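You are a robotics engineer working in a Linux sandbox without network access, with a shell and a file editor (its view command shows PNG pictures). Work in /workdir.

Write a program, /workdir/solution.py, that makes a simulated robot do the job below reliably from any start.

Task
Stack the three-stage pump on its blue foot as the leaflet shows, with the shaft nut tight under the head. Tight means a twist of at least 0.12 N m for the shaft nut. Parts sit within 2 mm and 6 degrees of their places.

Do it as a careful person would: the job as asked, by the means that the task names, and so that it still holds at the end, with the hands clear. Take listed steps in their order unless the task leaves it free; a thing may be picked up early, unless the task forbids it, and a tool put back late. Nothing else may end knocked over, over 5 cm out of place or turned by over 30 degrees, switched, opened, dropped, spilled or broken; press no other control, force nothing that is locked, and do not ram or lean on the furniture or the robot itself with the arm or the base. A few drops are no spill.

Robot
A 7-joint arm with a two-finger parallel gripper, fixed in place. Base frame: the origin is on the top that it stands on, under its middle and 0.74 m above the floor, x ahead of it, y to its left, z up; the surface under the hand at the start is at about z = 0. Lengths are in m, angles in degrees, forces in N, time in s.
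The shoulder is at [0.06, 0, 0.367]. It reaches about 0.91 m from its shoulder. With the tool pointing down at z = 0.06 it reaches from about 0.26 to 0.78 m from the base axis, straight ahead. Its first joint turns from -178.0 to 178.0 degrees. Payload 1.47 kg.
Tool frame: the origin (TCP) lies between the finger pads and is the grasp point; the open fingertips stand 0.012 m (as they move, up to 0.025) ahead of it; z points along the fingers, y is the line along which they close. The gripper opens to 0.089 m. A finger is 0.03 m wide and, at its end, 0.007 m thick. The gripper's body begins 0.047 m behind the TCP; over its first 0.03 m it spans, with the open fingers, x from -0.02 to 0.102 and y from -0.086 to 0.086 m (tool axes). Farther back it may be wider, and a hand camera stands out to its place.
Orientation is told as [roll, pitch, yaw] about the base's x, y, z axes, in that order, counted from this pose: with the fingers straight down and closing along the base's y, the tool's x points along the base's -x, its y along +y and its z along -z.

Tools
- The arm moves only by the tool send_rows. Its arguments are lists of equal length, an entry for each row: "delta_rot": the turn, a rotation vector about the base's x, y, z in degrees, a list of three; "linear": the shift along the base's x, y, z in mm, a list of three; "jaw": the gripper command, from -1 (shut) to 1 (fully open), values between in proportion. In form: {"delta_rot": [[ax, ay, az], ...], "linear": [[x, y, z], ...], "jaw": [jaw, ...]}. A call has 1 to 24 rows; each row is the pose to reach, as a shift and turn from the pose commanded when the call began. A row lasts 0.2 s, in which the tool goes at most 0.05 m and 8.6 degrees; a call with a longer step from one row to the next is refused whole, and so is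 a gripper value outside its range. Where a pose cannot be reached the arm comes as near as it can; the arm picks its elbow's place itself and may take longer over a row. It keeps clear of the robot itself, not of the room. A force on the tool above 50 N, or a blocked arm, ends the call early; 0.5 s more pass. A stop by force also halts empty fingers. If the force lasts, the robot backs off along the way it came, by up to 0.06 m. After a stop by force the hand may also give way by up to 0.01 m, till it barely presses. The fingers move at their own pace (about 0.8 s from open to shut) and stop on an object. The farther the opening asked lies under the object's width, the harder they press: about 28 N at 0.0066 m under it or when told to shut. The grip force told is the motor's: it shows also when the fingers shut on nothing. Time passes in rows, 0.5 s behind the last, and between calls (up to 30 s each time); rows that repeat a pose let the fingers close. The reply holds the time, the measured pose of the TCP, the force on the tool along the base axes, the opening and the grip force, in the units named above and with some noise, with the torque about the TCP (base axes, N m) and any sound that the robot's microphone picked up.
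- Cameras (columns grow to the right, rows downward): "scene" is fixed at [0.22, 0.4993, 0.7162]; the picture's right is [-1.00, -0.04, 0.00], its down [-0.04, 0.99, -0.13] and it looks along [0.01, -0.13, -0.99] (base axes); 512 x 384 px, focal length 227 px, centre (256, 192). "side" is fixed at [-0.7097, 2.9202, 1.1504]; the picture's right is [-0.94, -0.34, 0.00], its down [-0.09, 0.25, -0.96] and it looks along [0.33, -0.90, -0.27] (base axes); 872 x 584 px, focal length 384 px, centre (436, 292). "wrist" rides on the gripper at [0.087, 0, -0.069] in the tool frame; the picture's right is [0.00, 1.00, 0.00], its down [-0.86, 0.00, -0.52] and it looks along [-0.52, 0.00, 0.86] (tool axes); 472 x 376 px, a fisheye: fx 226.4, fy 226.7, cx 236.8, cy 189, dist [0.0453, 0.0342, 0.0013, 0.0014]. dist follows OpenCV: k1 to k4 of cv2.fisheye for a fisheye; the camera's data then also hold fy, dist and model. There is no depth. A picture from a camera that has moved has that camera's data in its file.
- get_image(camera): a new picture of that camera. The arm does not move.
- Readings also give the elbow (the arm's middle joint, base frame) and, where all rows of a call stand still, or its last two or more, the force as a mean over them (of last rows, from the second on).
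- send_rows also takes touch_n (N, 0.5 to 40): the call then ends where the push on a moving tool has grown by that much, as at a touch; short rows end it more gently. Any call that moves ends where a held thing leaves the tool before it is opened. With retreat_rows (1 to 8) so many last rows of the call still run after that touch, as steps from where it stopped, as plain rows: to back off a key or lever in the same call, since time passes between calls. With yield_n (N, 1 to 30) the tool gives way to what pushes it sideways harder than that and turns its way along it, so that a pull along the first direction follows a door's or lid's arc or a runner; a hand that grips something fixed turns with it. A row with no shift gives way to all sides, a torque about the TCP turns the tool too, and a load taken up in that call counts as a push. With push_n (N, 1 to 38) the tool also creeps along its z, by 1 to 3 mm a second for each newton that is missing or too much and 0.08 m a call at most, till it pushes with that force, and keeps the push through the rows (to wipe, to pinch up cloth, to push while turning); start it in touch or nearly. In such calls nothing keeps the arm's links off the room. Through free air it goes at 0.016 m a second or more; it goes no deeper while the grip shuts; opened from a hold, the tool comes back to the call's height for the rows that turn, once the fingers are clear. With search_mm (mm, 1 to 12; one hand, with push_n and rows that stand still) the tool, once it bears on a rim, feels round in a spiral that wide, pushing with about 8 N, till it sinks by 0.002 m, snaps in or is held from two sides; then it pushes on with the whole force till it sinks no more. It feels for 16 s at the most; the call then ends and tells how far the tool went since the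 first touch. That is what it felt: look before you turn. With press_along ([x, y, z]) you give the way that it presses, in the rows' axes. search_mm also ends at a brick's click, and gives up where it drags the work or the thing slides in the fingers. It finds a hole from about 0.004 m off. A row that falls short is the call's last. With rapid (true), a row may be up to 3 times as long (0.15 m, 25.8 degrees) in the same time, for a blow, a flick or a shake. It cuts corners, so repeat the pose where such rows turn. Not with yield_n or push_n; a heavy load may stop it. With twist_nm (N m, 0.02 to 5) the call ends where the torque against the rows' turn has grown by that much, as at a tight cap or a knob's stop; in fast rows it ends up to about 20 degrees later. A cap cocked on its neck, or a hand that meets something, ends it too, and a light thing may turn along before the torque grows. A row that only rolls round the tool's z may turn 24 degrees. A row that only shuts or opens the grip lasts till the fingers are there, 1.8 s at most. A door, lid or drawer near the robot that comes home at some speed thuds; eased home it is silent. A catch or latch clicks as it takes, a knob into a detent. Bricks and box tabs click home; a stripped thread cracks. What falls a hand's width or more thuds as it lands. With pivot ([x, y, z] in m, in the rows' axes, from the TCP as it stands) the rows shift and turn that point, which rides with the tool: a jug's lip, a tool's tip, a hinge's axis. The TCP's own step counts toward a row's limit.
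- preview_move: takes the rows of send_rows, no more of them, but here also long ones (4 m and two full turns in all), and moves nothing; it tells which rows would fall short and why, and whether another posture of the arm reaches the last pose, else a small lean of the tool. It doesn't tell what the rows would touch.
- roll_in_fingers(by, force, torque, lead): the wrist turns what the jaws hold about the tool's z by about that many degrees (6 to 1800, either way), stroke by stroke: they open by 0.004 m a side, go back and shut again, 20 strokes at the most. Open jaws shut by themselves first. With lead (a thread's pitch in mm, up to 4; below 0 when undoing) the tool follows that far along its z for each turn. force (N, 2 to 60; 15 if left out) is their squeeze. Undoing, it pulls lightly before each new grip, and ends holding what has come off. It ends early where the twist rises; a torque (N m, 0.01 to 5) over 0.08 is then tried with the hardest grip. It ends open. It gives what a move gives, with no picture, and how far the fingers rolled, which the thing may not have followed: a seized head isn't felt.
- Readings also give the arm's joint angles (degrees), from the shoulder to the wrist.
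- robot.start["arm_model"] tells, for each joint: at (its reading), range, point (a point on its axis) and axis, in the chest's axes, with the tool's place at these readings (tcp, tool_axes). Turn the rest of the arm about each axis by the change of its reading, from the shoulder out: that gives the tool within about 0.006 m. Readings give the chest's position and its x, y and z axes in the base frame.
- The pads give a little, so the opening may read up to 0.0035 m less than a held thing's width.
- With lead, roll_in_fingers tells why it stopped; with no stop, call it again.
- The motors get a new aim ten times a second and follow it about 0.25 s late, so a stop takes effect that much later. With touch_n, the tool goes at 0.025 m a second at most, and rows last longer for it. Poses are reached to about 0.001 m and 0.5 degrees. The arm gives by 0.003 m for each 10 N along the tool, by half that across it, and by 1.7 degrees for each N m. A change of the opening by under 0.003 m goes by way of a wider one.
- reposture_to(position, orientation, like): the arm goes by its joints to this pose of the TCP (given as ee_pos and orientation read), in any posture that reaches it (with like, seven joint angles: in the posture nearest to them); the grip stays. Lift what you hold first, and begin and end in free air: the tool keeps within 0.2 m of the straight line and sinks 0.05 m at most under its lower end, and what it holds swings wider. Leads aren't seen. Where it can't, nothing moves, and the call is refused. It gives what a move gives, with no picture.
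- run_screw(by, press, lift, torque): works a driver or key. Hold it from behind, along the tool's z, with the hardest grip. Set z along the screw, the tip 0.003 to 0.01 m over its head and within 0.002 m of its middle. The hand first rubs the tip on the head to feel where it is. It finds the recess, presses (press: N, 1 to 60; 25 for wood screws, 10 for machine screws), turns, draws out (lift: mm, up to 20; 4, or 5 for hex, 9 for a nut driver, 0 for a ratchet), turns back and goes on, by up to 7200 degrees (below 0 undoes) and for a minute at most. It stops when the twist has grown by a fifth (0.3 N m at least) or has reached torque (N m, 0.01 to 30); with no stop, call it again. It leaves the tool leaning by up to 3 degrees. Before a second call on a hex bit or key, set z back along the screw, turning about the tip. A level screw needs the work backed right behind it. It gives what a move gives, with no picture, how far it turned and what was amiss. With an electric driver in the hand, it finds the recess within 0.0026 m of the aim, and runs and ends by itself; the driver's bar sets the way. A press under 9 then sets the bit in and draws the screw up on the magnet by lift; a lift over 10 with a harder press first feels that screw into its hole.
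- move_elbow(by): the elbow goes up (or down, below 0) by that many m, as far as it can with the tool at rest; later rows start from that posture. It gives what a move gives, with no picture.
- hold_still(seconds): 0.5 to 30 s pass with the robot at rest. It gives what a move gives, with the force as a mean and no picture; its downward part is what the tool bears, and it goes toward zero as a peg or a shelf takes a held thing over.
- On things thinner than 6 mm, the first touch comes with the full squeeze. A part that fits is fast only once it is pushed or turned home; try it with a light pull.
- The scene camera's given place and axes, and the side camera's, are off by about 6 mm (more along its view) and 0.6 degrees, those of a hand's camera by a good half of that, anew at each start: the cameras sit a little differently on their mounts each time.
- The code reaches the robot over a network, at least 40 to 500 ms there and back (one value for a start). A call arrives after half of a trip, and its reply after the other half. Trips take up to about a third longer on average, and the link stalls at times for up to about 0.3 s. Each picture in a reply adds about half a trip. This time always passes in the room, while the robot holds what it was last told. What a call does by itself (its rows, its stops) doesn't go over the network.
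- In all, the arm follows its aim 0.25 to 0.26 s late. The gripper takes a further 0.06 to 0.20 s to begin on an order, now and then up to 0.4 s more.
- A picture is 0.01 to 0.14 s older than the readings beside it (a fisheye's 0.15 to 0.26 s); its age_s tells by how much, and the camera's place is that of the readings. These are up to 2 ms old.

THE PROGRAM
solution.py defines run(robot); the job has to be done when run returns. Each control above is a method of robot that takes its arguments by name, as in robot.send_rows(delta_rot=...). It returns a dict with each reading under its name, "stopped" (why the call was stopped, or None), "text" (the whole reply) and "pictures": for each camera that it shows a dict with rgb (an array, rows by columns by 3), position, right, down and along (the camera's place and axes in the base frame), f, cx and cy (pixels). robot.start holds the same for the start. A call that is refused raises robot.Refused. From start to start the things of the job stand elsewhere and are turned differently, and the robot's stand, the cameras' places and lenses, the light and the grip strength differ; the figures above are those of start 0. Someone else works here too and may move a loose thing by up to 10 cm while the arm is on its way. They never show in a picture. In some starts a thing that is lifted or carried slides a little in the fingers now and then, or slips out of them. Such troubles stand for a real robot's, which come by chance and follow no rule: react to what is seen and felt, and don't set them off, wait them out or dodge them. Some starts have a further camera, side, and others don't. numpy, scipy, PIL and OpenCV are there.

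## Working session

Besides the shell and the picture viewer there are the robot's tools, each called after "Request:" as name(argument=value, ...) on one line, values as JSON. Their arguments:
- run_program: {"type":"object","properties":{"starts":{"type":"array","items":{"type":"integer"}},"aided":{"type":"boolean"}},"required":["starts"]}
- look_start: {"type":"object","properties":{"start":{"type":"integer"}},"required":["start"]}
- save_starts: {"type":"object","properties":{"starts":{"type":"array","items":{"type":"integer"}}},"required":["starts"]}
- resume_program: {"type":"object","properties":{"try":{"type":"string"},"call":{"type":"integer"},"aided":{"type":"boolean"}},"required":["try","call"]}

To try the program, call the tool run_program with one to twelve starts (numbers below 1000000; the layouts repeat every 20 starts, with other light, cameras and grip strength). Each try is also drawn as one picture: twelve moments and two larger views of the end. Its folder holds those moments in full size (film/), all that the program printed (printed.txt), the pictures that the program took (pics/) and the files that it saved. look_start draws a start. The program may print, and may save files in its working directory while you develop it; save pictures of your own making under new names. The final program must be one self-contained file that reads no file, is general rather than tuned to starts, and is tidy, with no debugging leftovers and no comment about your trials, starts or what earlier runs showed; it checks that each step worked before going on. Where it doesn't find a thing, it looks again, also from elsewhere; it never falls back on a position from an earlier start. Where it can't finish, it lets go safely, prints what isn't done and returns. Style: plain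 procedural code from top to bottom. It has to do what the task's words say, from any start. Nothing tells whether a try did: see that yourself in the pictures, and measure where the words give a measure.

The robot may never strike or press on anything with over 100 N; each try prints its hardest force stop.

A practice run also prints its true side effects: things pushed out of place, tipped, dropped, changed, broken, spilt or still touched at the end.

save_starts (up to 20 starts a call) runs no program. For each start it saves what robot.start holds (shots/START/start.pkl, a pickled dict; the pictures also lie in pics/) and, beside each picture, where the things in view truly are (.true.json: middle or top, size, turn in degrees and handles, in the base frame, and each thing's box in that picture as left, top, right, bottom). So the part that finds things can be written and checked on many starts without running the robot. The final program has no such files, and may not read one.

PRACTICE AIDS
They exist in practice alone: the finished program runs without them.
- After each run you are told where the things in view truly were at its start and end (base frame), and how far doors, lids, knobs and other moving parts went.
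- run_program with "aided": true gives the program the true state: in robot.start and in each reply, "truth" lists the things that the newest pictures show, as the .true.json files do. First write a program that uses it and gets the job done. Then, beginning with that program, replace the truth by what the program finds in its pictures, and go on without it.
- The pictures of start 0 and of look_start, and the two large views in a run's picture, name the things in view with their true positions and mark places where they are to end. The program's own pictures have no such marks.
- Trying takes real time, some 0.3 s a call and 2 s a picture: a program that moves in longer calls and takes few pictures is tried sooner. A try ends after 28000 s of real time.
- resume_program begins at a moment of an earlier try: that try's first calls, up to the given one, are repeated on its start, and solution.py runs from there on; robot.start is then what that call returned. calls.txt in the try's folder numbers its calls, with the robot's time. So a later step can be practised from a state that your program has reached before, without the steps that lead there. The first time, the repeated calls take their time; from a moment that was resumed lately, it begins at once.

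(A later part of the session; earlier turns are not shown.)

```bash
cd /workdir; cat src/f_room.py src/g_look.py src/h_pick.py
```

```text
# ---------------------------------------------------------------- keeping clear of things

def faces(planes):
    """A convex space from (outward normal, point) pairs."""
    return np.array([[*normal, -np.dot(normal, point)] for normal, point in planes])


def box(centre, turn, half_length, half_width, bottom, top):
    sides = [(heading(turn + 90 * k), half) for k, half in enumerate([half_length, half_width] * 2)]
    return faces([(normal, at_height(centre, 0.0) + normal * half) for normal, half in sides]
                 + [(UP, UP * top), (-UP, UP * bottom)])


def polytope_gap(space, points):
    return (points @ space[:, :3].T + space[:, 3]).max(-1)


def cylinder_gap(balls, centre, size, top):
    out, over = np.hypot(balls[:, 0] - centre[0], balls[:, 1] - centre[1]) - size, balls[:, 2] - top
    return (np.hypot(out.clip(0), over.clip(0)) + np.minimum(np.maximum(out, over), 0) - balls[:, 3]).min()


def shaft_gap(job, balls):
    return cylinder_gap(balls, job.foot, 0.007, SHAFT_TOP)


def pump_gap(job, balls):
    plate = polytope_gap(box(job.foot, job.foot_turn, 0.066, 0.066, -1.0, 0.012), balls[:, :3]) - balls[:, 3]
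    return min(shaft_gap(job, balls), plate.min(), cylinder_gap(balls, job.foot, 0.066, 0.031),
               cylinder_gap(balls, job.foot, 0.048, job.stack_top))


def room_gap(job, balls, but=None):
    """The least gap between the balls and the leaflet, the robot's stand and the loose parts."""
    stand = box([0.001, 0.041], 0.0, 0.137, 0.172, 0.067, 0.101)
    gaps = [(polytope_gap(job.leaflet, balls[:, :3]) - balls[:, 3]).min() - 0.008,
            (polytope_gap(stand, balls[:, :3]) - balls[:, 3]).min(), cylinder_gap(balls, SHOULDER, 0.064, 0.3)]
    low = balls[balls[:, 2] - balls[:, 3] < 0.07]
    if len(low):
        gaps += [cylinder_gap(low, thing.place, RADIUS[thing.kind] + thing.doubt, HEIGHT[thing.kind])
                 for thing in job.things if thing is not but]
    return min(gaps)


def held_balls(held):
    """The part in the hand, as balls in tool axes."""
    size, top = RADIUS[held.kind] - 0.003, HEIGHT[held.kind] - 0.003
    points = np.vstack([heading(np.arange(0, 360, 20)) * r + UP * z
                        for r, z in ((size, 0.003), (size, top), (0.6 * size, 0.003), (0.25 * size, 0.003))])
    return np.c_[held.offset + points @ held.axes.T, np.full(len(points), 0.004)]


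def path_gap(job, path, opening, held=None, but=None):
    """The least gap that the hand and what it holds keep along a path."""
    fine = np.vstack([path] + [path[:-1] + np.diff(path, axis=0) * share for share in (1 / 3, 2 / 3)])
    poses = from_polar(fine)
    hand = placed(hand_balls(opening), *poses)
    balls = hand if held is None else np.vstack([hand, placed(held_balls(held), *poses)])
    behind_fingers = hand[hand[:, 3] > 0.01]
    return min(room_gap(job, balls, but), pump_gap(job, balls), (behind_fingers[:, 2] - behind_fingers[:, 3]).min())


def joint_frames(arm, angles):
    """Points on the joints' axes, those axes, and the tool's pose for joint angles in radians."""
    turned, moved, points, axes = np.eye(3), np.zeros(3), [], []
    for point, axis, angle in zip(arm.points, arm.axes, angles - arm.angles):
        points.append(turned @ point + moved)
        axes.append(turned @ axis)
        step = cv2.Rodrigues(axes[-1] * angle)[0]
        turned, moved = step @ turned, step @ (moved - points[-1]) + points[-1]
    return np.array(points), np.array(axes), turned @ arm.tool[0] + moved, turned @ arm.tool[1]


def arm_passes(job, path):
    """Follows the path with a model of the arm: it has to reach, and its wrist and forearm have to keep clear."""
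    arm, angles, balls = job.arm, np.radians(job.reading["joint angles"]), []
    for position, tool in zip(*from_polar(path)):
        for _ in range(8):
            points, axes, tcp, now = joint_frames(arm, angles)
            error = np.r_[position - tcp, 0.3 * cv2.Rodrigues(tool @ now.T)[0].ravel()]
            if np.linalg.norm(error) < 0.002:
                break
            room = np.minimum(angles - arm.limits[0], arm.limits[1] - angles)
            jacobian = np.vstack([np.cross(axes, tcp - points).T, 0.3 * axes.T])
            eased = jacobian * np.clip(room / 0.3, 0.15, 1.0)
            inverse = eased.T @ np.linalg.inv(jacobian @ eased.T + 2e-4 * np.eye(6))
            drift = -0.02 * angles * [0, 0, 1, 0, 0.3, 0, 0.3]
            angles = np.clip(angles + inverse @ (error - jacobian @ drift) + drift, *arm.limits)
        if np.linalg.norm(error) > 0.008:
            return False
        balls += [[*(points[5] + axes[5] * side), 0.052] for side in (-0.04, 0.0, 0.04)]
        balls += [[*(points[5] - axes[4] * back + axes[5] * side), 0.052]
                  for back in (0.06, 0.12, 0.2) for side in (-0.03, 0.03)]
    balls = np.array(balls)
    low_wrist = placed(np.array([[-0.076, 0.0, -0.247, 0.055]]), *from_polar(path))
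    return (shaft_gap(job, np.vstack([balls, low_wrist])) > 0.005
            and (polytope_gap(job.leaflet, balls[:, :3]) - balls[:, 3]).min() > 0.015)


def routes(start, goal, heights):
    """Lists of corners from start to goal: at each travel height, direct or by way of the easy middle reach."""
    for height in heights:
        for near, far in ((0.0, 1.0), (0.3, 0.68), (0.48, 0.58)):
            a, b = start.copy(), goal.copy()
            for corner in (a, b):
                corner[1:3] = np.clip(corner[1], near, far), max(corner[2], height)
            if near == 0.0 or a[1] != start[1] or b[1] != goal[1]:
                yield [start, a, b, goal]


def find_route(job, goal, opening, held=None, then=(), heights=(0.12, 0.2, 0.27, 0.34)):
    """A clear path to the polar pose goal, from which the arm also reaches the poses in then; or None."""
    start = polar_pose(job)
    ends = min(path_gap(job, end[None], opening, held) for end in (start, goal))
    tried = 0
    if abs(goal[3] - start[3]) < 40 and np.linalg.norm(from_polar(goal)[0] - from_polar(start)[0]) < 0.06:
        heights = (0.0, *heights)
    for corners in routes(start, goal, heights):
        path = through(corners)
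        if path_gap(job, np.vstack([start, path]), opening, held) < min(0.012, ends - 0.002):
            continue
        whole = through([*corners, *then])
        if arm_passes(job, whole) and previewed(job, whole):
            return path
        tried += 1
        if tried == 5:
            break
    return None


# ---------------------------------------------------------------- looking around

def camera_over(job, place, height, turn, lean):
    """The polar pose that puts the camera over a place."""
    axes = leaning(azimuth(place) + turn, lean)
    return to_polar(at_height(place, height) - axes @ job.camera_offset, axes)


def view_from(job, goal):
    """Goes to a polar pose and takes a picture; None where there is no way."""
    if path_gap(job, goal[None], job.reading["opening"]) < 0.012:
        return None
    path = find_route(job, goal, job.reading["opening"])
    if path is None or not follow(job, path):
        return None
    return take_view(job)


def sweep(job, reach, lean, azimuths):
    """Pictures from an arc high over the bench, beginning at its nearer end."""
    views = []
    for az in sorted(azimuths, reverse=bool(polar_pose(job)[0] > np.mean(azimuths))):
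        start, goal = polar_pose(job), np.array([az, reach, 0.345, 0.0, lean, 0.0])
        if start[2] < 0.32:
            path = find_route(job, goal, job.reading["opening"])
        else:
            path = through([start, np.r_[start[:2], max(start[2], 0.345), start[3:]], np.r_[start[0], goal[1:]], goal])
        if path is not None and follow(job, path):
            views.append(take_view(job))
    return views


def survey(job):
    """Finds the foot, the leaflet and the parts from above everything on the bench."""
    views, feet = [], []
    for reach, lean, azimuths in SWEEPS:
        views += sweep(job, reach, lean, azimuths)
        job.bench = bench_colour(views)
        feet = [foot for view in views for foot in things_in_view(job, view, ["foot"]) if radius(foot.place) < 0.72]
        if feet:
            break
    if not feet:
        raise GiveUp("the blue foot was not found")
    job.foot = min(feet, key=lambda foot: foot.doubt).place
    leaflet = None
    for turns, lean in (((-75, 75, 0), 25), ((-130, -40, 40, 130), 10)):
        for turn in turns:
            goal = camera_over(job, job.foot, 0.43, turn, lean)
            path = through([polar_pose(job), goal])
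            if previewed(job, path) and follow(job, path):
                views.append(take_view(job))
        leaflet = find_leaflet(job, views)
        if leaflet is not None:
            break
    if leaflet is None:
        raise GiveUp("the leaflet's stand was not found, so there is no safe way down to the bench")
    job.leaflet, job.overview = leaflet, views
    note_things(job, views)


def measure_foot(job):
    """Measures the foot, and with it the camera's mount, on the plate's screws from several sides."""
    views = []
    for turn, lean, height in ((0, 36, 0.29), (70, 30, 0.28), (35, 5, 0.27), (-35, 5, 0.27), (-70, 30, 0.28),
                               (-110, 15, 0.29), (110, 15, 0.29), (0, 15, 0.31), (45, 30, 0.32), (-45, 30, 0.32)):
        view = view_from(job, camera_over(job, job.foot, height, turn, lean))
        if view is None:
            continue
        views.append(view)
        if len(views) >= 4:
            job.foot, job.foot_turn = place_plate(views[0], job.foot)
            if fit_foot(job, views):
                for view in views + job.overview:
                    mount_camera(view, job.mount)
                    view.free = free_pixels(view, 0.001)
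                job.shaft_flats = port_direction(job, views) + 30
                job.things, job.overview = [], job.overview + views
                note_things(job, job.overview)
                return
            views.append(views.pop(0))
    raise GiveUp("the foot could not be measured")


def look_near(job, kind, place):
    """Looks for a part that has left the hand near a place."""
    job.mirages, views = [], []
    for turn, lean, height in ((0, 40, 0.3), (0, 20, 0.4), (40, 30, 0.33), (-40, 30, 0.33), (0, 0, 0.36)):
        view = view_from(job, camera_over(job, place, height, turn, lean))
        if view is None:
            continue
        views.append(view)
        note_things(job, [view])
        if sum(thing.kind == kind and thing.support > 0.8 for thing in job.things) >= job.left[kind] or len(views) == 3:
            return


def straighten(job):
    """Where the arm has wound itself up, takes it back to the elbow-up posture high over the bench."""
    joints = job.reading["joint angles"]
    if abs(joints[2]) < 35 and abs(joints[4]) < 90:
        return
    for az in (np.clip(polar_pose(job)[0], -40, 60), 10.0):
        path = find_route(job, np.array([az, 0.45, 0.42, 0.0, 20.0, 0.0]), job.reading["opening"])
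        if path is None or not follow(job, path):
            continue
        position, axes = from_polar([az, 0.45, 0.42, 0.0, 0.0, 0.0])
        try:
            job.reading = job.robot.reposture_to(position=position.tolist(), orientation=orientation_of(axes).tolist(),
                                                 like=[float(az), -5, 0, 110, 0, 75, 0])
            return
        except job.robot.Refused:
            continue


def look_again(job, kind):
    """Searches the bench anew, from other places each time, until a part of this kind shows."""
    job.mirages = []
    for _ in SWEEPS:
        job.searches += 1
        note_things(job, sweep(job, *SWEEPS[job.searches % len(SWEEPS)]))
        if any(thing.kind == kind for thing in job.things):
            return


# ---------------------------------------------------------------- picking a part up

# The fingers' lowest corner over the part's underside, their opening before the grip, and the width gripped.
GRIPS = {
    "spacer": SimpleNamespace(low=0.003, opening=0.036, width=0.0207),
    "chamber": SimpleNamespace(low=0.018, opening=0.024, width=0.0055),
    "impeller": SimpleNamespace(low=0.0085, opening=0.036, width=0.0215),
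    "nut": SimpleNamespace(low=0.003, opening=0.034, width=0.017),
    "head": SimpleNamespace(low=0.015, opening=0.056, width=0.0388),
}
CHAMBER_WALL = 0.0428


def grip_pose(kind, place, direction, lean, side):
    """The tool's pose for gripping a part that stands at place; a chamber is taken by its wall on one side."""
    grip, axes, tilt = GRIPS[kind], leaning(direction, lean), np.radians(lean)
    height = grip.low + tip_ahead(grip.width) * np.cos(tilt) + 0.015 * abs(np.sin(tilt))
    along = (grip.low + 0.02 - height) / np.cos(tilt)
    return place + UP * (grip.low + 0.02) + axes[:, 2] * along + axes[:, 1] * side * CHAMBER_WALL, axes


def as_held(thing, position, axes):
    """A standing part's place and axes in the tool frame; its x axis points at a flat of its hexagon."""
    return SimpleNamespace(kind=thing.kind, offset=axes.T @ (thing.place - position),
                           axes=axes.T @ rotation(UP * (thing.flats or 0.0)))


def grip_choices(job, kind):
    """All ways to take a part of this kind, as (thing, direction, lean, side), the handiest first."""
    things = sorted((thing for thing in job.things if thing.kind == kind), key=lambda thing: -thing.support)
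    leans = {0: 0, 40: 130, 20: 150, -20: 170} if kind == "nut" else {40: 0, 48: 60, 20: 150, 0: 170, -20: 190}
    choices, now = [], polar_pose(job)
    for rank, thing in enumerate(things):
        az = azimuth(thing.place)
        turns = np.arange(-165, 166, 15.0)
        if kind == "nut" and thing.flats is not None:
            turns = wrap(thing.flats + 90 + 60 * np.arange(6) - az)
        base = 250 * apart(thing.place, job.foot) + 1000 * (rank >= job.left[kind]) - 300 * (thing is job.target)
        for lean, penalty in leans.items():
            for turn in turns:
                for side in (-1, 1) if kind == "chamber" else (0,):
                    cost = base + penalty + 0.7 * abs(turn) + 0.2 * abs(turn - now[3]) + 40 * job.failures.count(
                        (kind, round(turn / 15), lean, side))
                    choices.append((cost, thing, az + turn, lean, side))
    return [choice[1:] for choice in sorted(choices, key=lambda choice: choice[0])]


def ways_out(grip):
    """Corners that take a gripped part off the bench: straight up, or first out from under the robot's stand."""
    up, lifted, out = np.eye(6)[2] * 0.05, np.eye(6)[2] * 0.01, np.eye(6)[1] * 0.05
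    return [[grip + up], [grip + lifted, grip + lifted + out, grip + up + out],
            [grip + up * 0.4, grip + up - out], [grip + lifted, grip + lifted - out, grip + up - out]]


def grip_moves(job, thing, direction, lean, side):
    """The hover pose, the grip pose and the way out for one choice, if the hand has room for them."""
    position, axes = grip_pose(thing.kind, thing.place, direction, lean, side)
    grip, shape = to_polar(position, axes), GRIPS[thing.kind]
    wrist = position - axes[:, 2] * 0.247 - SHOULDER - UP * 0.367
    if not 0.17 < np.linalg.norm(wrist) < 0.7:
        return
    rise = max(0.046, 0.013 + HEIGHT[thing.kind] + 0.02) - shape.low
    for back in (UP * rise, -axes[:, 2] * rise / -axes[2, 2]):
        hover = to_polar(position + back, axes)
        if path_gap(job, np.array([hover, grip]), shape.opening, but=thing) < 0.004:
            continue
        held = as_held(thing, position, axes)
        for way in ways_out(grip):
            if path_gap(job, np.array([grip, *way]), shape.width, held, but=thing) > 0.0:
                yield hover, grip, way
                break


def plan_grip(job, kind):
    for choice in grip_choices(job, kind):
        for hover, grip, way in grip_moves(job, *choice):
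            spare = grip + np.eye(6)[1] * 0.004 * np.sign(grip[1] - 0.45)
            path = find_route(job, hover, GRIPS[kind].opening, then=[spare, grip, *way])
            if path is not None:
                return choice, path
    return None, None


def inspect(job, view, thing):
    """Measures a part from close by; tells whether it stands where it was expected, the right way up."""
    edges = ring_edges(RINGS[thing.kind])
    place, match = best_place(view, edges, thing.place, 0.016)
    if match < 0.25:
        return False
    thing.place, thing.doubt = place, 0.001
    if thing.kind in HEXAGON:
        thing.flats, _ = find_flats(view, *HEXAGON[thing.kind], place)
    return True


def holds(job, kind):
    return job.jaw == -1 and abs(job.reading["opening"] - GRIPS[kind].width) < 0.003 and job.reading["grasp_force"] > 5


def pick(job, kind):
    """Takes a part of this kind off the bench; returns how it sits in the hand, or None."""
    choice, path = plan_grip(job, kind)
    if choice is None:
        look_again(job, kind)
        return None
    thing, direction, lean, side = choice
    job.target, job.jaw = thing, jaw_for(GRIPS[kind].opening)
    if not follow(job, path):
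        back_off(job)
        return None
    view, expected = take_view(job), thing.place
    found = inspect(job, view, thing)
    note_things(job, [view], keep=thing if found else None)
    if not found:
        job.things = [other for other in job.things if other is not thing]
        job.mirages.append((kind, expected))
        return None
    if kind == "nut":
        off = wrap(thing.flats + 90 - direction, 60)
        if abs(off) > 5:
            return None
        direction += off
    moves = next(grip_moves(job, thing, direction, lean, side), None)
    if moves is None or apart(thing.place, expected) > 0.012:
        return None
    hover, grip, way = moves
    settle(job, *from_polar(hover), rounds=2)
    position, axes = from_polar(grip)
    reached = shift(job, position + UP * 0.001 - pose(job)[0], step=0.005, touch_n=6)
    if reached:
        settle(job, position, axes, rounds=2)
    if abs(pose(job)[0][2] - position[2]) < 0.003:
        set_opening(job, 0.0)
        if holds(job, kind):
            held = as_held(thing, *pose(job))
            held.offset[1] = -side * CHAMBER_WALL
            job.things = [other for other in job.things if other is not thing]
            follow(job, through([polar_pose(job), *way], step=0.015))
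            return held
        set_opening(job, GRIPS[kind].opening)
    job.failures.append((kind, round(wrap(direction - azimuth(thing.place)) / 15), lean, side))
    follow(job, through([polar_pose(job), hover]))
    return None


def back_off(job):
    """Rises after a move that was stopped."""
    shift(job, UP * 0.04, step=0.005, touch_n=10)
```

```bash
cd /workdir; cat src/i_put.py src/z_run.py; cat dev.py dev_extra.py lib.py anom.py sec.sh
```

```text
# ---------------------------------------------------------------- carrying a part

def held_pose(job, held):
    """The middle of the held part's underside, and its axes, in the base frame."""
    position, axes = pose(job)
    return position + axes @ held.offset, axes @ held.axes


def held_height(job, held):
    return held_pose(job, held)[0][2]


def carrying_pose(held, place, direction):
    """The tool's pose, fingers towards direction, that holds the part upright with its underside at place."""
    up = held.axes[:, 2]
    across = np.array([0.0, 1.0, 0.0]) - up * up[1]
    across /= np.linalg.norm(across)
    axes = np.array([heading(direction - 90), UP, np.cross(heading(direction - 90), UP)]).T @ np.array(
        [across, up, np.cross(across, up)])
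    return place - axes @ held.offset, axes


def flats_off(job, held, direction):
    """How far the held part has to turn for its hexagon to match the shaft's."""
    flat = carrying_pose(held, np.zeros(3), direction)[1] @ held.axes[:, 0]
    return wrap(job.shaft_flats - bearing(flat), 60)


def check_held(job, held):
    """Measures how the part sits in the fingers now; tells whether it was recognised there."""
    view = take_view(job)
    place, axes, match = fit_pose(view, held.kind, *held_pose(job, held), 0.005, np.arange(-0.009, 0.005, 0.0015))
    job.dbg = match
    if match < 0.25 or not holds(job, held.kind):
        return False
    if held.kind == "impeller":
        turn, match = find_flats(view, *HEXAGON[held.kind], place, axes)
        job.dbg = (job.dbg, match, turn)
        axes = axes @ rotation(UP * turn * (match > 0.3))
    position, tool = pose(job)
    held.offset, held.axes = tool.T @ (place - position), tool.T @ axes
    return True


def low_route(job, held, direction, over, then):
    """A path that keeps the part just above the bench until it is beside the pump; or None."""
    away, width = held_pose(job, held)[0] - job.foot, GRIPS[held.kind].width
    distance = 0.095 + RADIUS[held.kind]
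    if away[2] > 0.08 or np.hypot(*away[:2]) < distance + 0.02:
        return None
    for swerve in (0, -45, 45):
        beside = job.foot + heading(bearing(away) + swerve) * distance
        low, high = (to_polar(*carrying_pose(held, at_height(beside, z), direction)) for z in (0.055, CARRY_OVER))
        rest = through([low, high, over])
        if path_gap(job, np.vstack([low, rest]), width, held) > 0.008:
            path = find_route(job, low, width, held, then=[high, over, *then], heights=(low[2],))
            if path is not None:
                return np.vstack([path, rest])
    return None


def plan_placing(job, held, seat):
    """A direction for the fingers in which the part goes down the shaft, and the path to above it."""
    az, now = azimuth(job.foot), polar_pose(job)[3]
    turns = np.arange(-120, 121, 15.0)
    if held.kind == "impeller":
        turns = wrap(flats_off(job, held, az) + 60 * np.arange(6))
    width = GRIPS[held.kind].width
    for turn in sorted(turns, key=lambda turn: abs(turn) + 0.3 * abs(turn - now)):
        over, down = (to_polar(*carrying_pose(held, at_height(job.foot, z), az + turn)) for z in (CARRY_OVER, seat))
        hand = placed(hand_balls(width + 0.014), *from_polar(through([over, down], step=0.01)))
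        behind_fingers = hand[hand[:, 3] > 0.01]
        if room_gap(job, hand) < 0.006 or (seat < 0.1 and shaft_gap(job, behind_fingers) < 0.003):
            continue
        spare = np.eye(6)[3] * (12 if held.kind == "impeller" else 4)
        then = [over + spare, over - spare, over, down, over]
        path = low_route(job, held, az + turn, over, then)
        if path is None:
            path = find_route(job, over, width, held, then, heights=(over[2], over[2] + 0.05, 0.3, 0.38))
        if path is not None:
            return az + turn, path
    return None, None


def lower(job, held, height, step, force):
    """Lowers the held part to height; tells whether it got there without bearing on anything."""
    return shift(job, UP * (height - held_height(job, held)), step=step, rest=1, touch_n=force)


def let_go(job, held, clear_height):
    """Opens the fingers and rises until their tips are over clear_height."""
    set_opening(job, GRIPS[held.kind].opening - 0.002)
    rise = max(clear_height + 0.032 - pose(job)[0][2], 0.03)
    shift(job, UP * rise, step=0.008, touch_n=15)


def set_down(job, held):
    """Stands the held part on a free, easily reached spot of the bench."""
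    here, now = pose(job)[0], polar_pose(job)
    spots = [SHOULDER + heading(az) * r for az in np.arange(-80, 111, 6) for r in (0.44, 0.5, 0.56)]
    for spot in sorted(spots, key=lambda spot: apart(spot, here))[:60]:
        ball = np.array([[*spot[:2], 0.02, RADIUS[held.kind]]])
        disc = flat_grid(spot, 0.07, 0.02).reshape(-1, 3)
        bench = np.max([sample(view, materials(job, view)["bench"] * view.free, disc) for view in job.overview], 0)
        if room_gap(job, ball) < 0.05 or pump_gap(job, ball) < 0.08 or bench.mean() < 0.8:
            continue
        for turn in (np.clip(now[3], -45, 45), 0, 60, -60):
            over, down = (to_polar(*carrying_pose(held, at_height(spot, z), azimuth(spot) + turn)) for z in (0.05, 0.0))
            if path_gap(job, np.array([over, down]), GRIPS[held.kind].opening, held) < 0.008:
                continue
            path = find_route(job, over, GRIPS[held.kind].width, held, then=[down], heights=(over[2], 0.2, 0.3))
            if path is None:
                continue
            if follow(job, path):
                lower(job, held, -0.006, 0.003, 5)
            if holds(job, held.kind):
                let_go(job, held, 0.055)
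                job.target = SimpleNamespace(kind=held.kind, place=spot, flats=None, support=9.0, doubt=0.004)
                job.things.append(job.target)
                return True
            return False
    raise GiveUp(f"there is no free spot for the {held.kind}")


# ---------------------------------------------------------------- putting a part on

def turn_held(job, held, angle):
    """Turns the held part about its own axis."""
    shift(job, np.zeros(3), UP * angle, pivot=(held_pose(job, held)[0] - pose(job)[0]).tolist())


def wriggle(job, held):
    """Moves the held part in small circles round the shaft under a light push, so that it finds its way down."""
    place, angles = held_pose(job, held)[0], 45.0 * np.arange(24)
    size = np.interp(np.arange(24), [0, 2, 14, 22], [0.4, 1, 1, 0])[:, None]
    reach = 0.002 if held.kind in SPIGOTED else 0.0012
    twist = 8.0 * (held.kind == "impeller") * np.sin(np.radians(angles[:, None] * 2 / 3))
    send(job, at_height(job.foot - place, 0.0) + size * reach * heading(angles), size * twist * UP,
         push_n=4, press_along=[0, 0, -1], pivot=(place - pose(job)[0]).tolist())


def slide_on(job, held, seat, direction):
    """Takes a spacer, chamber, impeller or the head down the shaft; tells whether it rests at its seat."""
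    spigoted = held.kind in SPIGOTED
    settle(job, *carrying_pose(held, at_height(job.foot, SHAFT_TOP + 0.006), direction))
    for height, step in [(0.108, 0.002)] * (not spigoted) + [(seat + 0.009, 0.004)]:
        for _ in range(3):
            if held_height(job, held) < height + 0.002 or lower(job, held, height, step, 7):
                break
            if not holds(job, held.kind):
                return False
            wriggle(job, held)
        else:
            return False
    if spigoted:
        settle(job, *carrying_pose(held, at_height(job.foot, seat + 0.009), direction))
    lower(job, held, seat - 0.003, 0.0012, 4)
    if not holds(job, held.kind):
        return False
    if not spigoted:
        return held_height(job, held) < seat + 0.007
    wriggle(job, held)
    if check_held(job, held):
        position, axes = pose(job)
        settle(job, position + at_height(job.foot - held_pose(job, held)[0], 0.0), axes, rounds=2)
    place, axes = held_pose(job, held)
    return holds(job, held.kind) and place[2] < seat + 0.0025 and slope(axes) < 3.5


def tighten(job):
    """Turns the seated nut on with the hardest grip; tells whether it bears well over the twist asked for."""
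    set_opening(job, 0.0)
    twists = []
    for angle in (9.0, 3.0, 3.0, 3.0, 3.0):
        shift(job, np.zeros(3), -UP * angle)
        twists.append(np.mean([job.robot.hold_still(seconds=0.5)["moment"][2] for _ in range(4)]))
        if len(twists) > 1 and max(twists) > TIGHT + 0.06:
            break
    job.dbg = twists
    return max(twists) > TIGHT + 0.02


def screw_down(job, held, seat):
    """Runs the nut down the thread from where it sits on the shaft; tells whether it ends tight."""
    for _ in range(7):
        if held_height(job, held) < seat - 0.005:
            break
        job.reading = job.robot.roll_in_fingers(by=720, lead=THREAD_PITCH, torque=0.2)
        if "twist" in (job.reading["stopped"] or ""):
            if tighten(job):
                return True
        elif job.reading["stopped"]:
            break
    return False


def put_on(job, held, seat):
    """Puts the held part on the shaft and lets go of it there; tells whether that felt right."""
    kind = held.kind
    for _ in range(4):
        if not holds(job, kind):
            break
        place = held_pose(job, held)[0]
        if apart(place, job.foot) < 0.02 and place[2] < CARRY_OVER - 0.004:
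            shift(job, UP * (CARRY_OVER - place[2]), step=0.006, touch_n=20)
            continue
        direction, path = plan_placing(job, held, seat)
        if path is None or not follow(job, path):
            break
        if kind == "nut":
            settle(job, *carrying_pose(held, at_height(job.foot, SHAFT_TOP + 0.007), direction), rounds=4)
            lower(job, held, SHAFT_TOP - 0.008, 0.0012, 4)
            return holds(job, kind) and screw_down(job, held, seat)
        if not check_held(job, held):
            break
        off = flats_off(job, held, direction) if kind == "impeller" else 0.0
        if abs(off) < 10 and slide_on(job, held, seat, direction + off):
            if kind == "impeller" and job.left[kind] == 1:
                turn_held(job, held, 5.0)  # within its play, against the way in which the nut drags it
            set_opening(job, GRIPS[kind].opening - 0.002)
            return True
    return False


def find_on_shaft(job, kind, seat):
    """Looks at the pump from aside; returns the place and axes of a part of this kind on top of it, or None."""
    now = polar_pose(job)[3]
    for turn in (np.clip(now, -30, 30), 0, 45, -45, 90, -90):
        spot = job.foot - heading(azimuth(job.foot) + turn) * 0.07
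        view = view_from(job, camera_over(job, spot, 0.29, turn + azimuth(job.foot) - azimuth(spot), 40))
        if view is not None:
            return seen_on_shaft(job, view, kind, seat)
    raise GiveUp("there is no way to look at the pump")


def is_seated(job, kind, seat, place, axes):
    if kind in SPIGOTED:
        return apart(place, job.foot) < 0.002 and place[2] < seat + 0.0018 and slope(axes) < 3
    return place[2] < seat + 0.003


def regrip(job, kind, place):
    """Grips a part that is on the shaft but not seated; returns how it sits in the hand, or None."""
    thing = SimpleNamespace(kind=kind, place=place, flats=None)
    held = as_held(thing, *grip_pose(kind, place, 0.0, 0 if kind == "nut" else 40, kind == "chamber"))
    direction, path = plan_placing(job, held, place[2])
    job.jaw = jaw_for(GRIPS[kind].opening - 0.002)
    if path is None or not follow(job, path):
        return None
    settle(job, *carrying_pose(held, at_height(place, CARRY_OVER), direction))
    if lower(job, held, place[2], 0.004, 6) or held_height(job, held) < place[2] + 0.005:
        set_opening(job, 0.0)
    return held


def fit_part(job, kind, seat):
    """Gets one part onto its seat, taking it up again from wherever it ends until it is seen there."""
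    on_shaft = None
    for _ in range(16):
        straighten(job)
        held = pick(job, kind) if on_shaft is None else regrip(job, kind, on_shaft[0])
        if held is None:
            continue
        if kind != "nut":
            felt_right = put_on(job, held, seat)
        elif on_shaft is not None:
            felt_right = holds(job, kind) and screw_down(job, held, seat)
        else:
            felt_right = slope(-held.axes) < 4 and put_on(job, held, seat)
        on_shaft = None
        place = held_pose(job, held)[0]
        over_pump = apart(place, job.foot) < 0.02 and place[2] < SHAFT_TOP
        if holds(job, kind) and not over_pump and set_down(job, held):
            continue
        place = held_pose(job, held)[0]
        let_go(job, held, CARRY_OVER if apart(place, job.foot) < 0.1 else 0.06)
        if apart(place, job.foot) < 0.1:
            on_shaft = find_on_shaft(job, kind, seat)
        if on_shaft is None:
            look_near(job, kind, place)
        elif is_seated(job, kind, seat, *on_shaft) and (felt_right or kind != "nut"):
            return
    raise GiveUp(f"the {kind} could not be put on")


# ---------------------------------------------------------------- the job

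# The leaflet's steps: each part with the height of its underside when seated.
STEPS = [(kind, seat + 0.032 * stage) for stage in range(3)
         for kind, seat in (("spacer", 0.023), ("chamber", 0.028), ("impeller", 0.039))]
STEPS += [("nut", 0.119), ("head", 0.124)]


def new_job(robot):
    start, model = robot.start, robot.start["arm_model"]
    chest = np.array(start["chest position"])
    position, axes = np.array(start["ee_pos"]), tool_axes(start["orientation"])
    arm = SimpleNamespace(angles=np.radians(model["at"]), limits=np.radians(model["range"]).T,
                          points=np.array(model["point"]) + chest, axes=np.array(model["axis"]), tool=(position, axes))
    return SimpleNamespace(
        robot=robot, reading=start, jaw=1.0, arm=arm, mount=np.zeros(6), bench=None, overview=[], searches=0,
        camera_offset=axes.T @ (np.array(start["pictures"]["wrist"]["position"]) - position),
        foot=None, foot_turn=0.0, shaft_flats=0.0, stack_top=0.033, leaflet=faces([(UP, UP * 0.27)]),
        things=[], mirages=[], failures=[], target=None,
        left={kind: sum(step[0] == kind for step in STEPS) for kind in HEIGHT})


def run(robot):
    job, done = new_job(robot), 0
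    try:
        survey(job)
        measure_foot(job)
        for kind, seat in STEPS:
            fit_part(job, kind, seat)
            job.left[kind] -= 1
            job.stack_top = max(job.stack_top, seat + HEIGHT[kind])
            done += 1
        shift(job, UP * 0.08)
    except (GiveUp, robot.Refused) as trouble:
        print(f"Stopped: {trouble}. Not put on: {', '.join(kind for kind, _ in STEPS[done:])}.")
# wraps the program's functions with logging; used only while developing
import glob,pickle,time,sys,numpy as np
src=''.join(open(f).read() for f in sorted(glob.glob('/workdir/src/*.py')))
open('all.py','w').write(src)
G={'__name__':'sol'}; exec(compile(src,'all.py','exec'),G)
LOG=open('log.txt','w')
def log(*a): print(' '.join(map(str,a)).replace('np.float64','').replace('the force on the tool changed by as much as was asked; the commanded pose now lies on the r','TOUCH').replace('stop stopped in ',''),file=LOG,flush=True)
def mm(v): return np.round(np.asarray(v,float)*1000,1).tolist()
NAME={'shaft spacer':'spacer','stage chamber':'chamber','stage impeller':'impeller','pump head':'head','shaft nut':'nut'}
ST=dict(n=0,truth=[],prev=0,job=None,pic=0,seen=set())
class Proxy:
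    def __init__(s,r): s._r=r; s.start=r.start; s.Refused=r.Refused
    def __getattr__(s,k):
        f=getattr(s._r,k)
        def g(**kw):
            ST['n']+=1; r=f(**kw)
            if k=='get_image':
                ST['truth']=r.get('truth',[]); ST['pic']=ST['n']; stack_log()
            elif k=='preview_move':
                ST['prev']+=1
                if str(r.get('would fall short')).startswith('row'): log('      pv',r['would fall short'][:130])
            elif k=='send_rows':
                o=[x for x in r if x.startswith('out of') or 'sound' in x or 'heard' in x]
                if r['stopped'] or o: log(f"    #{ST['n']} stop",(r['stopped'] or '')[:110],[(x[:12],str(r[x])[:100]) for x in o],mm(r['ee_pos']),r['contact_force'],r['opening'])
            elif k!='hold_still': log(f"    #{ST['n']}",k,kw,{x:v for x,v in r.items() if x not in('text','truth','pictures','chest position','chest axes','elbow','joint angles','orientation','time_s','contact_force','mean force','moment','grasp_force')})
            return r
        return g
def stack_log():
    j=ST['job']
    if j is None or j.foot is None: return
    for t in ST['truth']:
        if t['name'] in NAME and np.hypot(*(np.array(t['centre'][:2])-j.foot[:2]))<0.03 and t['centre'][2]<0.148:
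            e=(NAME[t['name']],tuple(t['centre']),t['tilt'])
            if e not in ST['seen']: ST['seen'].add(e); log('   STACK',e[0],mm(np.array(t['centre'])-j.foot),'tilt',t['tilt'],'yaw',t['yaw'])
def snap(j,name):
    r=j.robot; j.robot=None; ov=j.overview
    for v in ov: v.materials=None
    pickle.dump((j,ST['n']),open(f'snap_{name}.pkl','wb')); j.robot=r; log(f"SNAP {name} call {ST['n']}")
def true_near(kind,p):
    c=[t for t in ST['truth'] if NAME.get(t['name'])==kind]
    if not c: return ''
    t=min(c,key=lambda t:np.linalg.norm(np.array(t['centre'])-p)); return f"TRUE {mm(t['centre'])} yaw {t['yaw']} tilt {t['tilt']}"
def wrap(name,fmt):
    if name not in G: return
    f=G[name]
    def g(*a,**k):
        t=time.process_time(); r=f(*a,**k)
        try: log(f"#{ST['n']} t{a[0].reading['time_s']:.0f} {name} [{time.process_time()-t:.1f}s]",fmt(r,*a,**k))
        except Exception as e: log(name,'logerr',repr(e))
        return r
    G[name]=g
things=lambda j:[(t.kind[:3],*np.round(t.place[:2],3).tolist(),round(float(t.support),1)) for t in j.things]
def heldstr(j,h):
    p,A=G['held_pose'](j,h); c=p+A[:,2]*G['HEIGHT'][h.kind]/2
    return f"off {mm(h.offset)} centre {mm(c)} tiltvec {np.round(np.degrees(A[:2,2]),1).tolist()} flats {np.degrees(np.arctan2(A[1,0],A[0,0]))%60:.1f} w {j.reading['opening']}",c
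wrap('survey',lambda r,j:(mm(j.foot),np.round(j.leaflet[0],3).tolist()))
wrap('measure_foot',lambda r,j:(mm(j.foot),round(j.foot_turn,2),np.round(j.mount*[1e3,1e3,1e3,1,1,1],2).tolist(),np.round(j.dbg,2).tolist(),things(j)))
wrap('look_again',lambda r,j,k:things(j))
wrap('plan_grip',lambda r,j,k:r[0] and (k,mm(r[0][0].place[:2]),'r',round(G['radius'](r[0][0].place),2),'turn',round(G['wrap'](r[0][1]-G['azimuth'](r[0][0].place))),r[0][2:],len(r[1])))
wrap('inspect',lambda r,j,v,t:(r,mm(t.place[:2]),t.flats and round(t.flats%60,1),true_near(t.kind,t.place),j.reading['joint angles']))
wrap('pick',lambda r,j,k:r and heldstr(j,r)[0])
wrap('check_held',lambda r,j,h:(r,np.round(j.dbg,2).tolist(),heldstr(j,h)[0],true_near(h.kind,heldstr(j,h)[1])))
wrap('plan_placing',lambda r,j,h,s:r[0] and (round(G['wrap'](r[0]-G['azimuth'](j.foot))),len(r[1])))
wrap('lower',lambda r,j,h,z,*a:(r,'for',mm(z),mm(G['held_pose'](j,h)[0]-j.foot)))
wrap('wriggle',lambda r,j,h:(mm(G['held_pose'](j,h)[0]-j.foot),j.reading['contact_force']))
wrap('settle',lambda r,j,p,A,**k:(mm(G['pose'](j)[0]-p),np.round(G['rotation_vector'](G['pose'](j)[1]@A.T),1).tolist()))
wrap('tighten',lambda r,j:(r,np.round(j.dbg,2).tolist()))
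wrap('look_near',lambda r,j,k,p:[t for t in things(j) if t[0]==k[:3]]+[(t['centre'],t['tilt']) for t in ST['truth'] if NAME.get(t['name'])==k])
wrap('seen_on_shaft',lambda r,j,v,k,s:(r is not None,k,r is not None and bool(G['is_seated'](j,k,s,*r)),np.round(j.dbg[:2],2).tolist(),mm(j.dbg[2]-j.foot-[0,0,s]),round(j.dbg[3],1),[(mm(t['centre']-j.foot-[0,0,s+G['HEIGHT'][k]/2]),t['tilt'],t['yaw']) for t in ST['truth'] if NAME.get(t['name'])==k and np.linalg.norm(t['centre'][:2]-j.foot[:2])<0.07 and t['centre'][2]>s]))
wrap('low_route',lambda r,*a:r is not None)
_pg=G['plan_grip']
def pg(j,k):
    r=_pg(j,k)
    if r[0] is None and not ST.get('pg'): ST['pg']=1; snap(j,'noplan')
    return r
G['plan_grip']=pg
for n in ('regrip','put_on','screw_down','set_down','slide_on','back_off','fit_part'): wrap(n,lambda r,*a,**k:(bool(r),[x if isinstance(x,str) else round(x,3) for x in a[1:] if isinstance(x,(str,float))]))
_nj=G['new_job']
def nj(r): ST['job']=_nj(r); return ST['job']
G['new_job']=nj
SNAP=[]
_fp=G['fit_part']
def fp(j,kind,seat,*a,**k):
    i=G['STEPS'].index((kind,seat))
    if i in SNAP: snap(j,i)
    return _fp(j,kind,seat,*a,**k)
G['fit_part']=fp
def load_job(robot,path):
    j,n=pickle.load(open(path,'rb')); j.robot=Proxy(robot); j.reading=robot.start; ST['job']=j; ST['n']=n; return j
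RUN=None
exec(open('/workdir/dev_extra.py').read())
def run(robot):
    (RUN(robot) if RUN else G['run'](Proxy(robot))); print('calls',ST['n'],'previews',ST['prev'])
SNAP=[9]
import glob,pickle,numpy as np
G={}
def build(upto='z'):
    src=''.join(open(f).read() for f in sorted(glob.glob('/workdir/src/*.py')) if f.split('/')[-1][0]<=upto)
    exec(compile(src,'all','exec'),G); return G
import types
L=types.SimpleNamespace(**build())
def fakejob(): return L.SimpleNamespace(mount=np.zeros(6),reading=None)
def view_of(job,p,opening=0.0889):
    A=np.array([p['right'],p['down'],p['along']]); C=np.array([[0,1,0],[-0.856,0,-0.517],[-0.517,0,0.856]])
    R=L.Rotation.from_matrix(A.T@C).as_matrix(); pos=np.array(p['position'])-R@[0.0865,0,-0.0685]
    job.reading=dict(ee_pos=pos,orientation=L.orientation_of(R),opening=opening)
    return L.make_view(job,p)
NAME={'shaft spacer':'spacer','stage chamber':'chamber','stage impeller':'impeller','pump head':'head','shaft nut':'nut'}
def fakejob(): return L.SimpleNamespace(mount=np.zeros(6),reading=None,foot=None,stack_top=0.033,things=[],mirages=[],leaflet=None,left=dict(head=1,nut=1,chamber=3,impeller=3,spacer=3))
import json,cv2
def pic(run,n):
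    p=json.load(open(f'/workdir/runs/{run}/pics/{n:03d}_wrist.json')); p['rgb']=cv2.imread(f'/workdir/runs/{run}/pics/{n:03d}_wrist.png')[:,:,::-1]; return p
def picnums(run): return sorted(int(f.split('/')[-1].split('_')[0]) for f in glob.glob(f'/workdir/runs/{run}/pics/*_wrist.png'))
def near(run,call):
    # picture index for the last get_image at or before this call
    k=sum(1 for l in open(f'runs/{run}/calls.txt') if 'get_image' in l and int(l.split()[0])<=call)
    return picnums(run)[k]
import sys,re,glob
W=int(sys.argv[2]) if len(sys.argv)>2 else 150
MAX=int(sys.argv[3]) if len(sys.argv)>3 else 25
for d in sorted(glob.glob(f'runs/{sys.argv[1]}'),key=lambda s:int(s.split('start')[1])):
    L=open(d+'/log.txt').read().split('\n'); out=[]
    for l in L:
        l=re.sub(r' \[\d+\.\ds\]','',l).replace('the held thing left the tool; the commanded pose is now the measured one','LEFT').strip()
        if 'LEFT' in l or 'thud' in l or 'crack' in l or re.search(r'(inspect|check_held|put_on|slide_on|screw_down|tighten) \(False|seen_on_shaft \((False|True, .\w+., False)|regrip|look_near|set_down|back_off|look_again|plan_\w+ None|logerr|NOTE|force above|blocked|out of',l): out.append(l[:W])
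    print('==',d,len(out),'|',[l.split("['")[1][:3] for l in L if 'fit_part' in l and "['" in l][-1:],open(d+'/printed.txt').read().strip().split('\n')[0][:80])
    for l in out[:MAX]: print('  ',l)
sec () 
{ 
    awk -v a=$2 -v b=$3 '{ if (match($0,/#[0-9]+/)) n=substr($0,RSTART+1,RLENGTH-1)+0; if (n>=a && n<=b) print }' runs/$1/log.txt | sed 's/ \[[0-9.]*s\]//' | cut -c1-${4:-170}
}
```

```bash
cd /workdir; ls runs | tail -20; ls runs/020_start0 runs/020_start0/pics | head -40; grep -h seen_on_shaft runs/020_start*/log.txt | cut -c1-200 | head -50; nproc
```

```text
013_start109
014_start9
015_start9
016_start0
016_start1
016_start2
016_start3
016_start4
016_start5
016_start6
016_start7
017_start1
018_start2
019_start2
020_start0
020_start1
020_start10
020_start11
020_start12
020_start8
runs/020_start0:
all.py
calls.txt
film.png
log.txt
printed.txt
solution.py
#80 t127 seen_on_shaft [0.1s] (False, 'spacer', False, [0.72, 0.15], [-2.2, -0.8, -0.4], (2.7), [([-0.3, -1.0, 0.0], 0, -116.0)])
#77 t118 seen_on_shaft [0.1s] (False, 'spacer', False, [0.57, 0.11], [-2.8, 1.9, 0.2], (3.3), [([-0.7, -0.2, 0.0], 0, -5.0)])
#527 t1082 seen_on_shaft [0.1s] (False, 'spacer', False, [0.7, 0.21], [-2.4, 0.3, -0.3], (0.8), [([0.3, -0.2, 0.0], 0, -8.0)])
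#92 t124 seen_on_shaft [0.1s] (False, 'spacer', False, [0.68, 0.23], [-1.7, -2.2, 0.0], (1.0), [([0.3, -0.7, 0.0], 0, -18.0)])
#80 t132 seen_on_shaft [0.1s] (True, 'spacer', True, [0.48, 0.77], [0.8, 0.2, -0.3], (1.9), [([-0.0, 1.0, 0.0], 0, 105.0)])
#116 t193 seen_on_shaft [0.1s] (True, 'chamber', True, [0.98, 1.0], [0.4, 0.6, -1.1], (0.8), [([1.0, 1.0, 0.0], 0, 171.0)])
#147 t243 seen_on_shaft [0.1s] (True, 'impeller', True, [0.61, 1.0], [-0.3, -0.5, -1.1], (1.5), [([-0.0, -0.0, 0.0], 0, 75.0)])
#175 t285 seen_on_shaft [0.1s] (True, 'spacer', True, [0.64, 0.9], [-1.5, 0.6, 0.6], (3.2), [([1.0, -0.0, 0.0], 0, 168.0)])
#205 t332 seen_on_shaft [0.1s] (True, 'chamber', True, [1.0, 1.0], [0.3, -0.1, -1.7], (0.9), [([1.0, -0.0, 0.0], 0, -45.0)])
#235 t379 seen_on_shaft [0.1s] (True, 'impeller', True, [0.62, 1.0], [0.4, -0.1, 1.9], (3.0), [([1.0, -0.0, -0.0], 0, -106.0)])
#264 t424 seen_on_shaft [0.0s] (True, 'spacer', True, [0.53, 1.0], [-0.2, -0.1, 0.1], (1.6), [([-0.0, -0.0, 0.0], 0, 66.0)])
#304 t494 seen_on_shaft [0.2s] (True, 'chamber', True, [0.96, 1.0], [1.3, -0.5, -2.1], (1.2), [([1.0, -0.0, 0.0], 0, -11.0)])
#335 t538 seen_on_shaft [0.1s] (True, 'impeller', True, [0.62, 1.0], [-0.9, 0.7, 2.2], (1.6), [([1.0, -0.0, -0.0], 0, -40.0)])
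#396 t766 seen_on_shaft [0.1s] (True, 'nut', True, [0.86, 0.82], [-0.8, 0.9, 0.2], (0.8), [([1.0, -0.0, -0.5], 0, -128.0)])
#436 t822 seen_on_shaft [0.2s] (True, 'head', True, [0.74, 1.0], [0.7, -1.0, -1.3], (0.8), [([1.0, -0.0, 0.0], 0, -29.0)])
#80 t121 seen_on_shaft [0.1s] (False, 'spacer', False, [0.69, 0.2], [-2.4, -1.4, -1.0], (2.6), [([-0.2, 0.3, 0.0], 0, 42.0)])
#81 t127 seen_on_shaft [0.1s] (False, 'spacer', False, [0.7, 0.19], [-2.0, -1.2, 0.8], (3.4), [([-0.2, 0.4, 0.0], 0, 16.0)])
2ls: cannot access 'runs/020_start0/pics': No such file or directory
```

```bash
cd /workdir; cat > dev_extra.py <<'E'
SNAP=[]
_sos=G['seen_on_shaft']
def sos(j,v,k,s):
    r=_sos(j,v,k,s)
    m=v.materials; v.materials=None
    pickle.dump(dict(view=v,kind=k,seat=s,foot=j.foot,bench=j.bench,truth=ST['truth'],mount=j.mount,flats=j.shaft_flats),open(f"sv_{ST['n']:04d}.pkl",'wb')); v.materials=m
    if r is None and k=='spacer' and s<0.03 and j.dbg[0]>0.4 and ST.get('go'): return j.dbg[2],np.eye(3)
    return r
G['seen_on_shaft']=sos
_mf=G['measure_foot']
def mf(j):
    _mf(j); G['find_on_shaft'](j,'spacer',0.023); ST['go']=1
G['measure_foot']=mf
E
```

```text
(no output)
```

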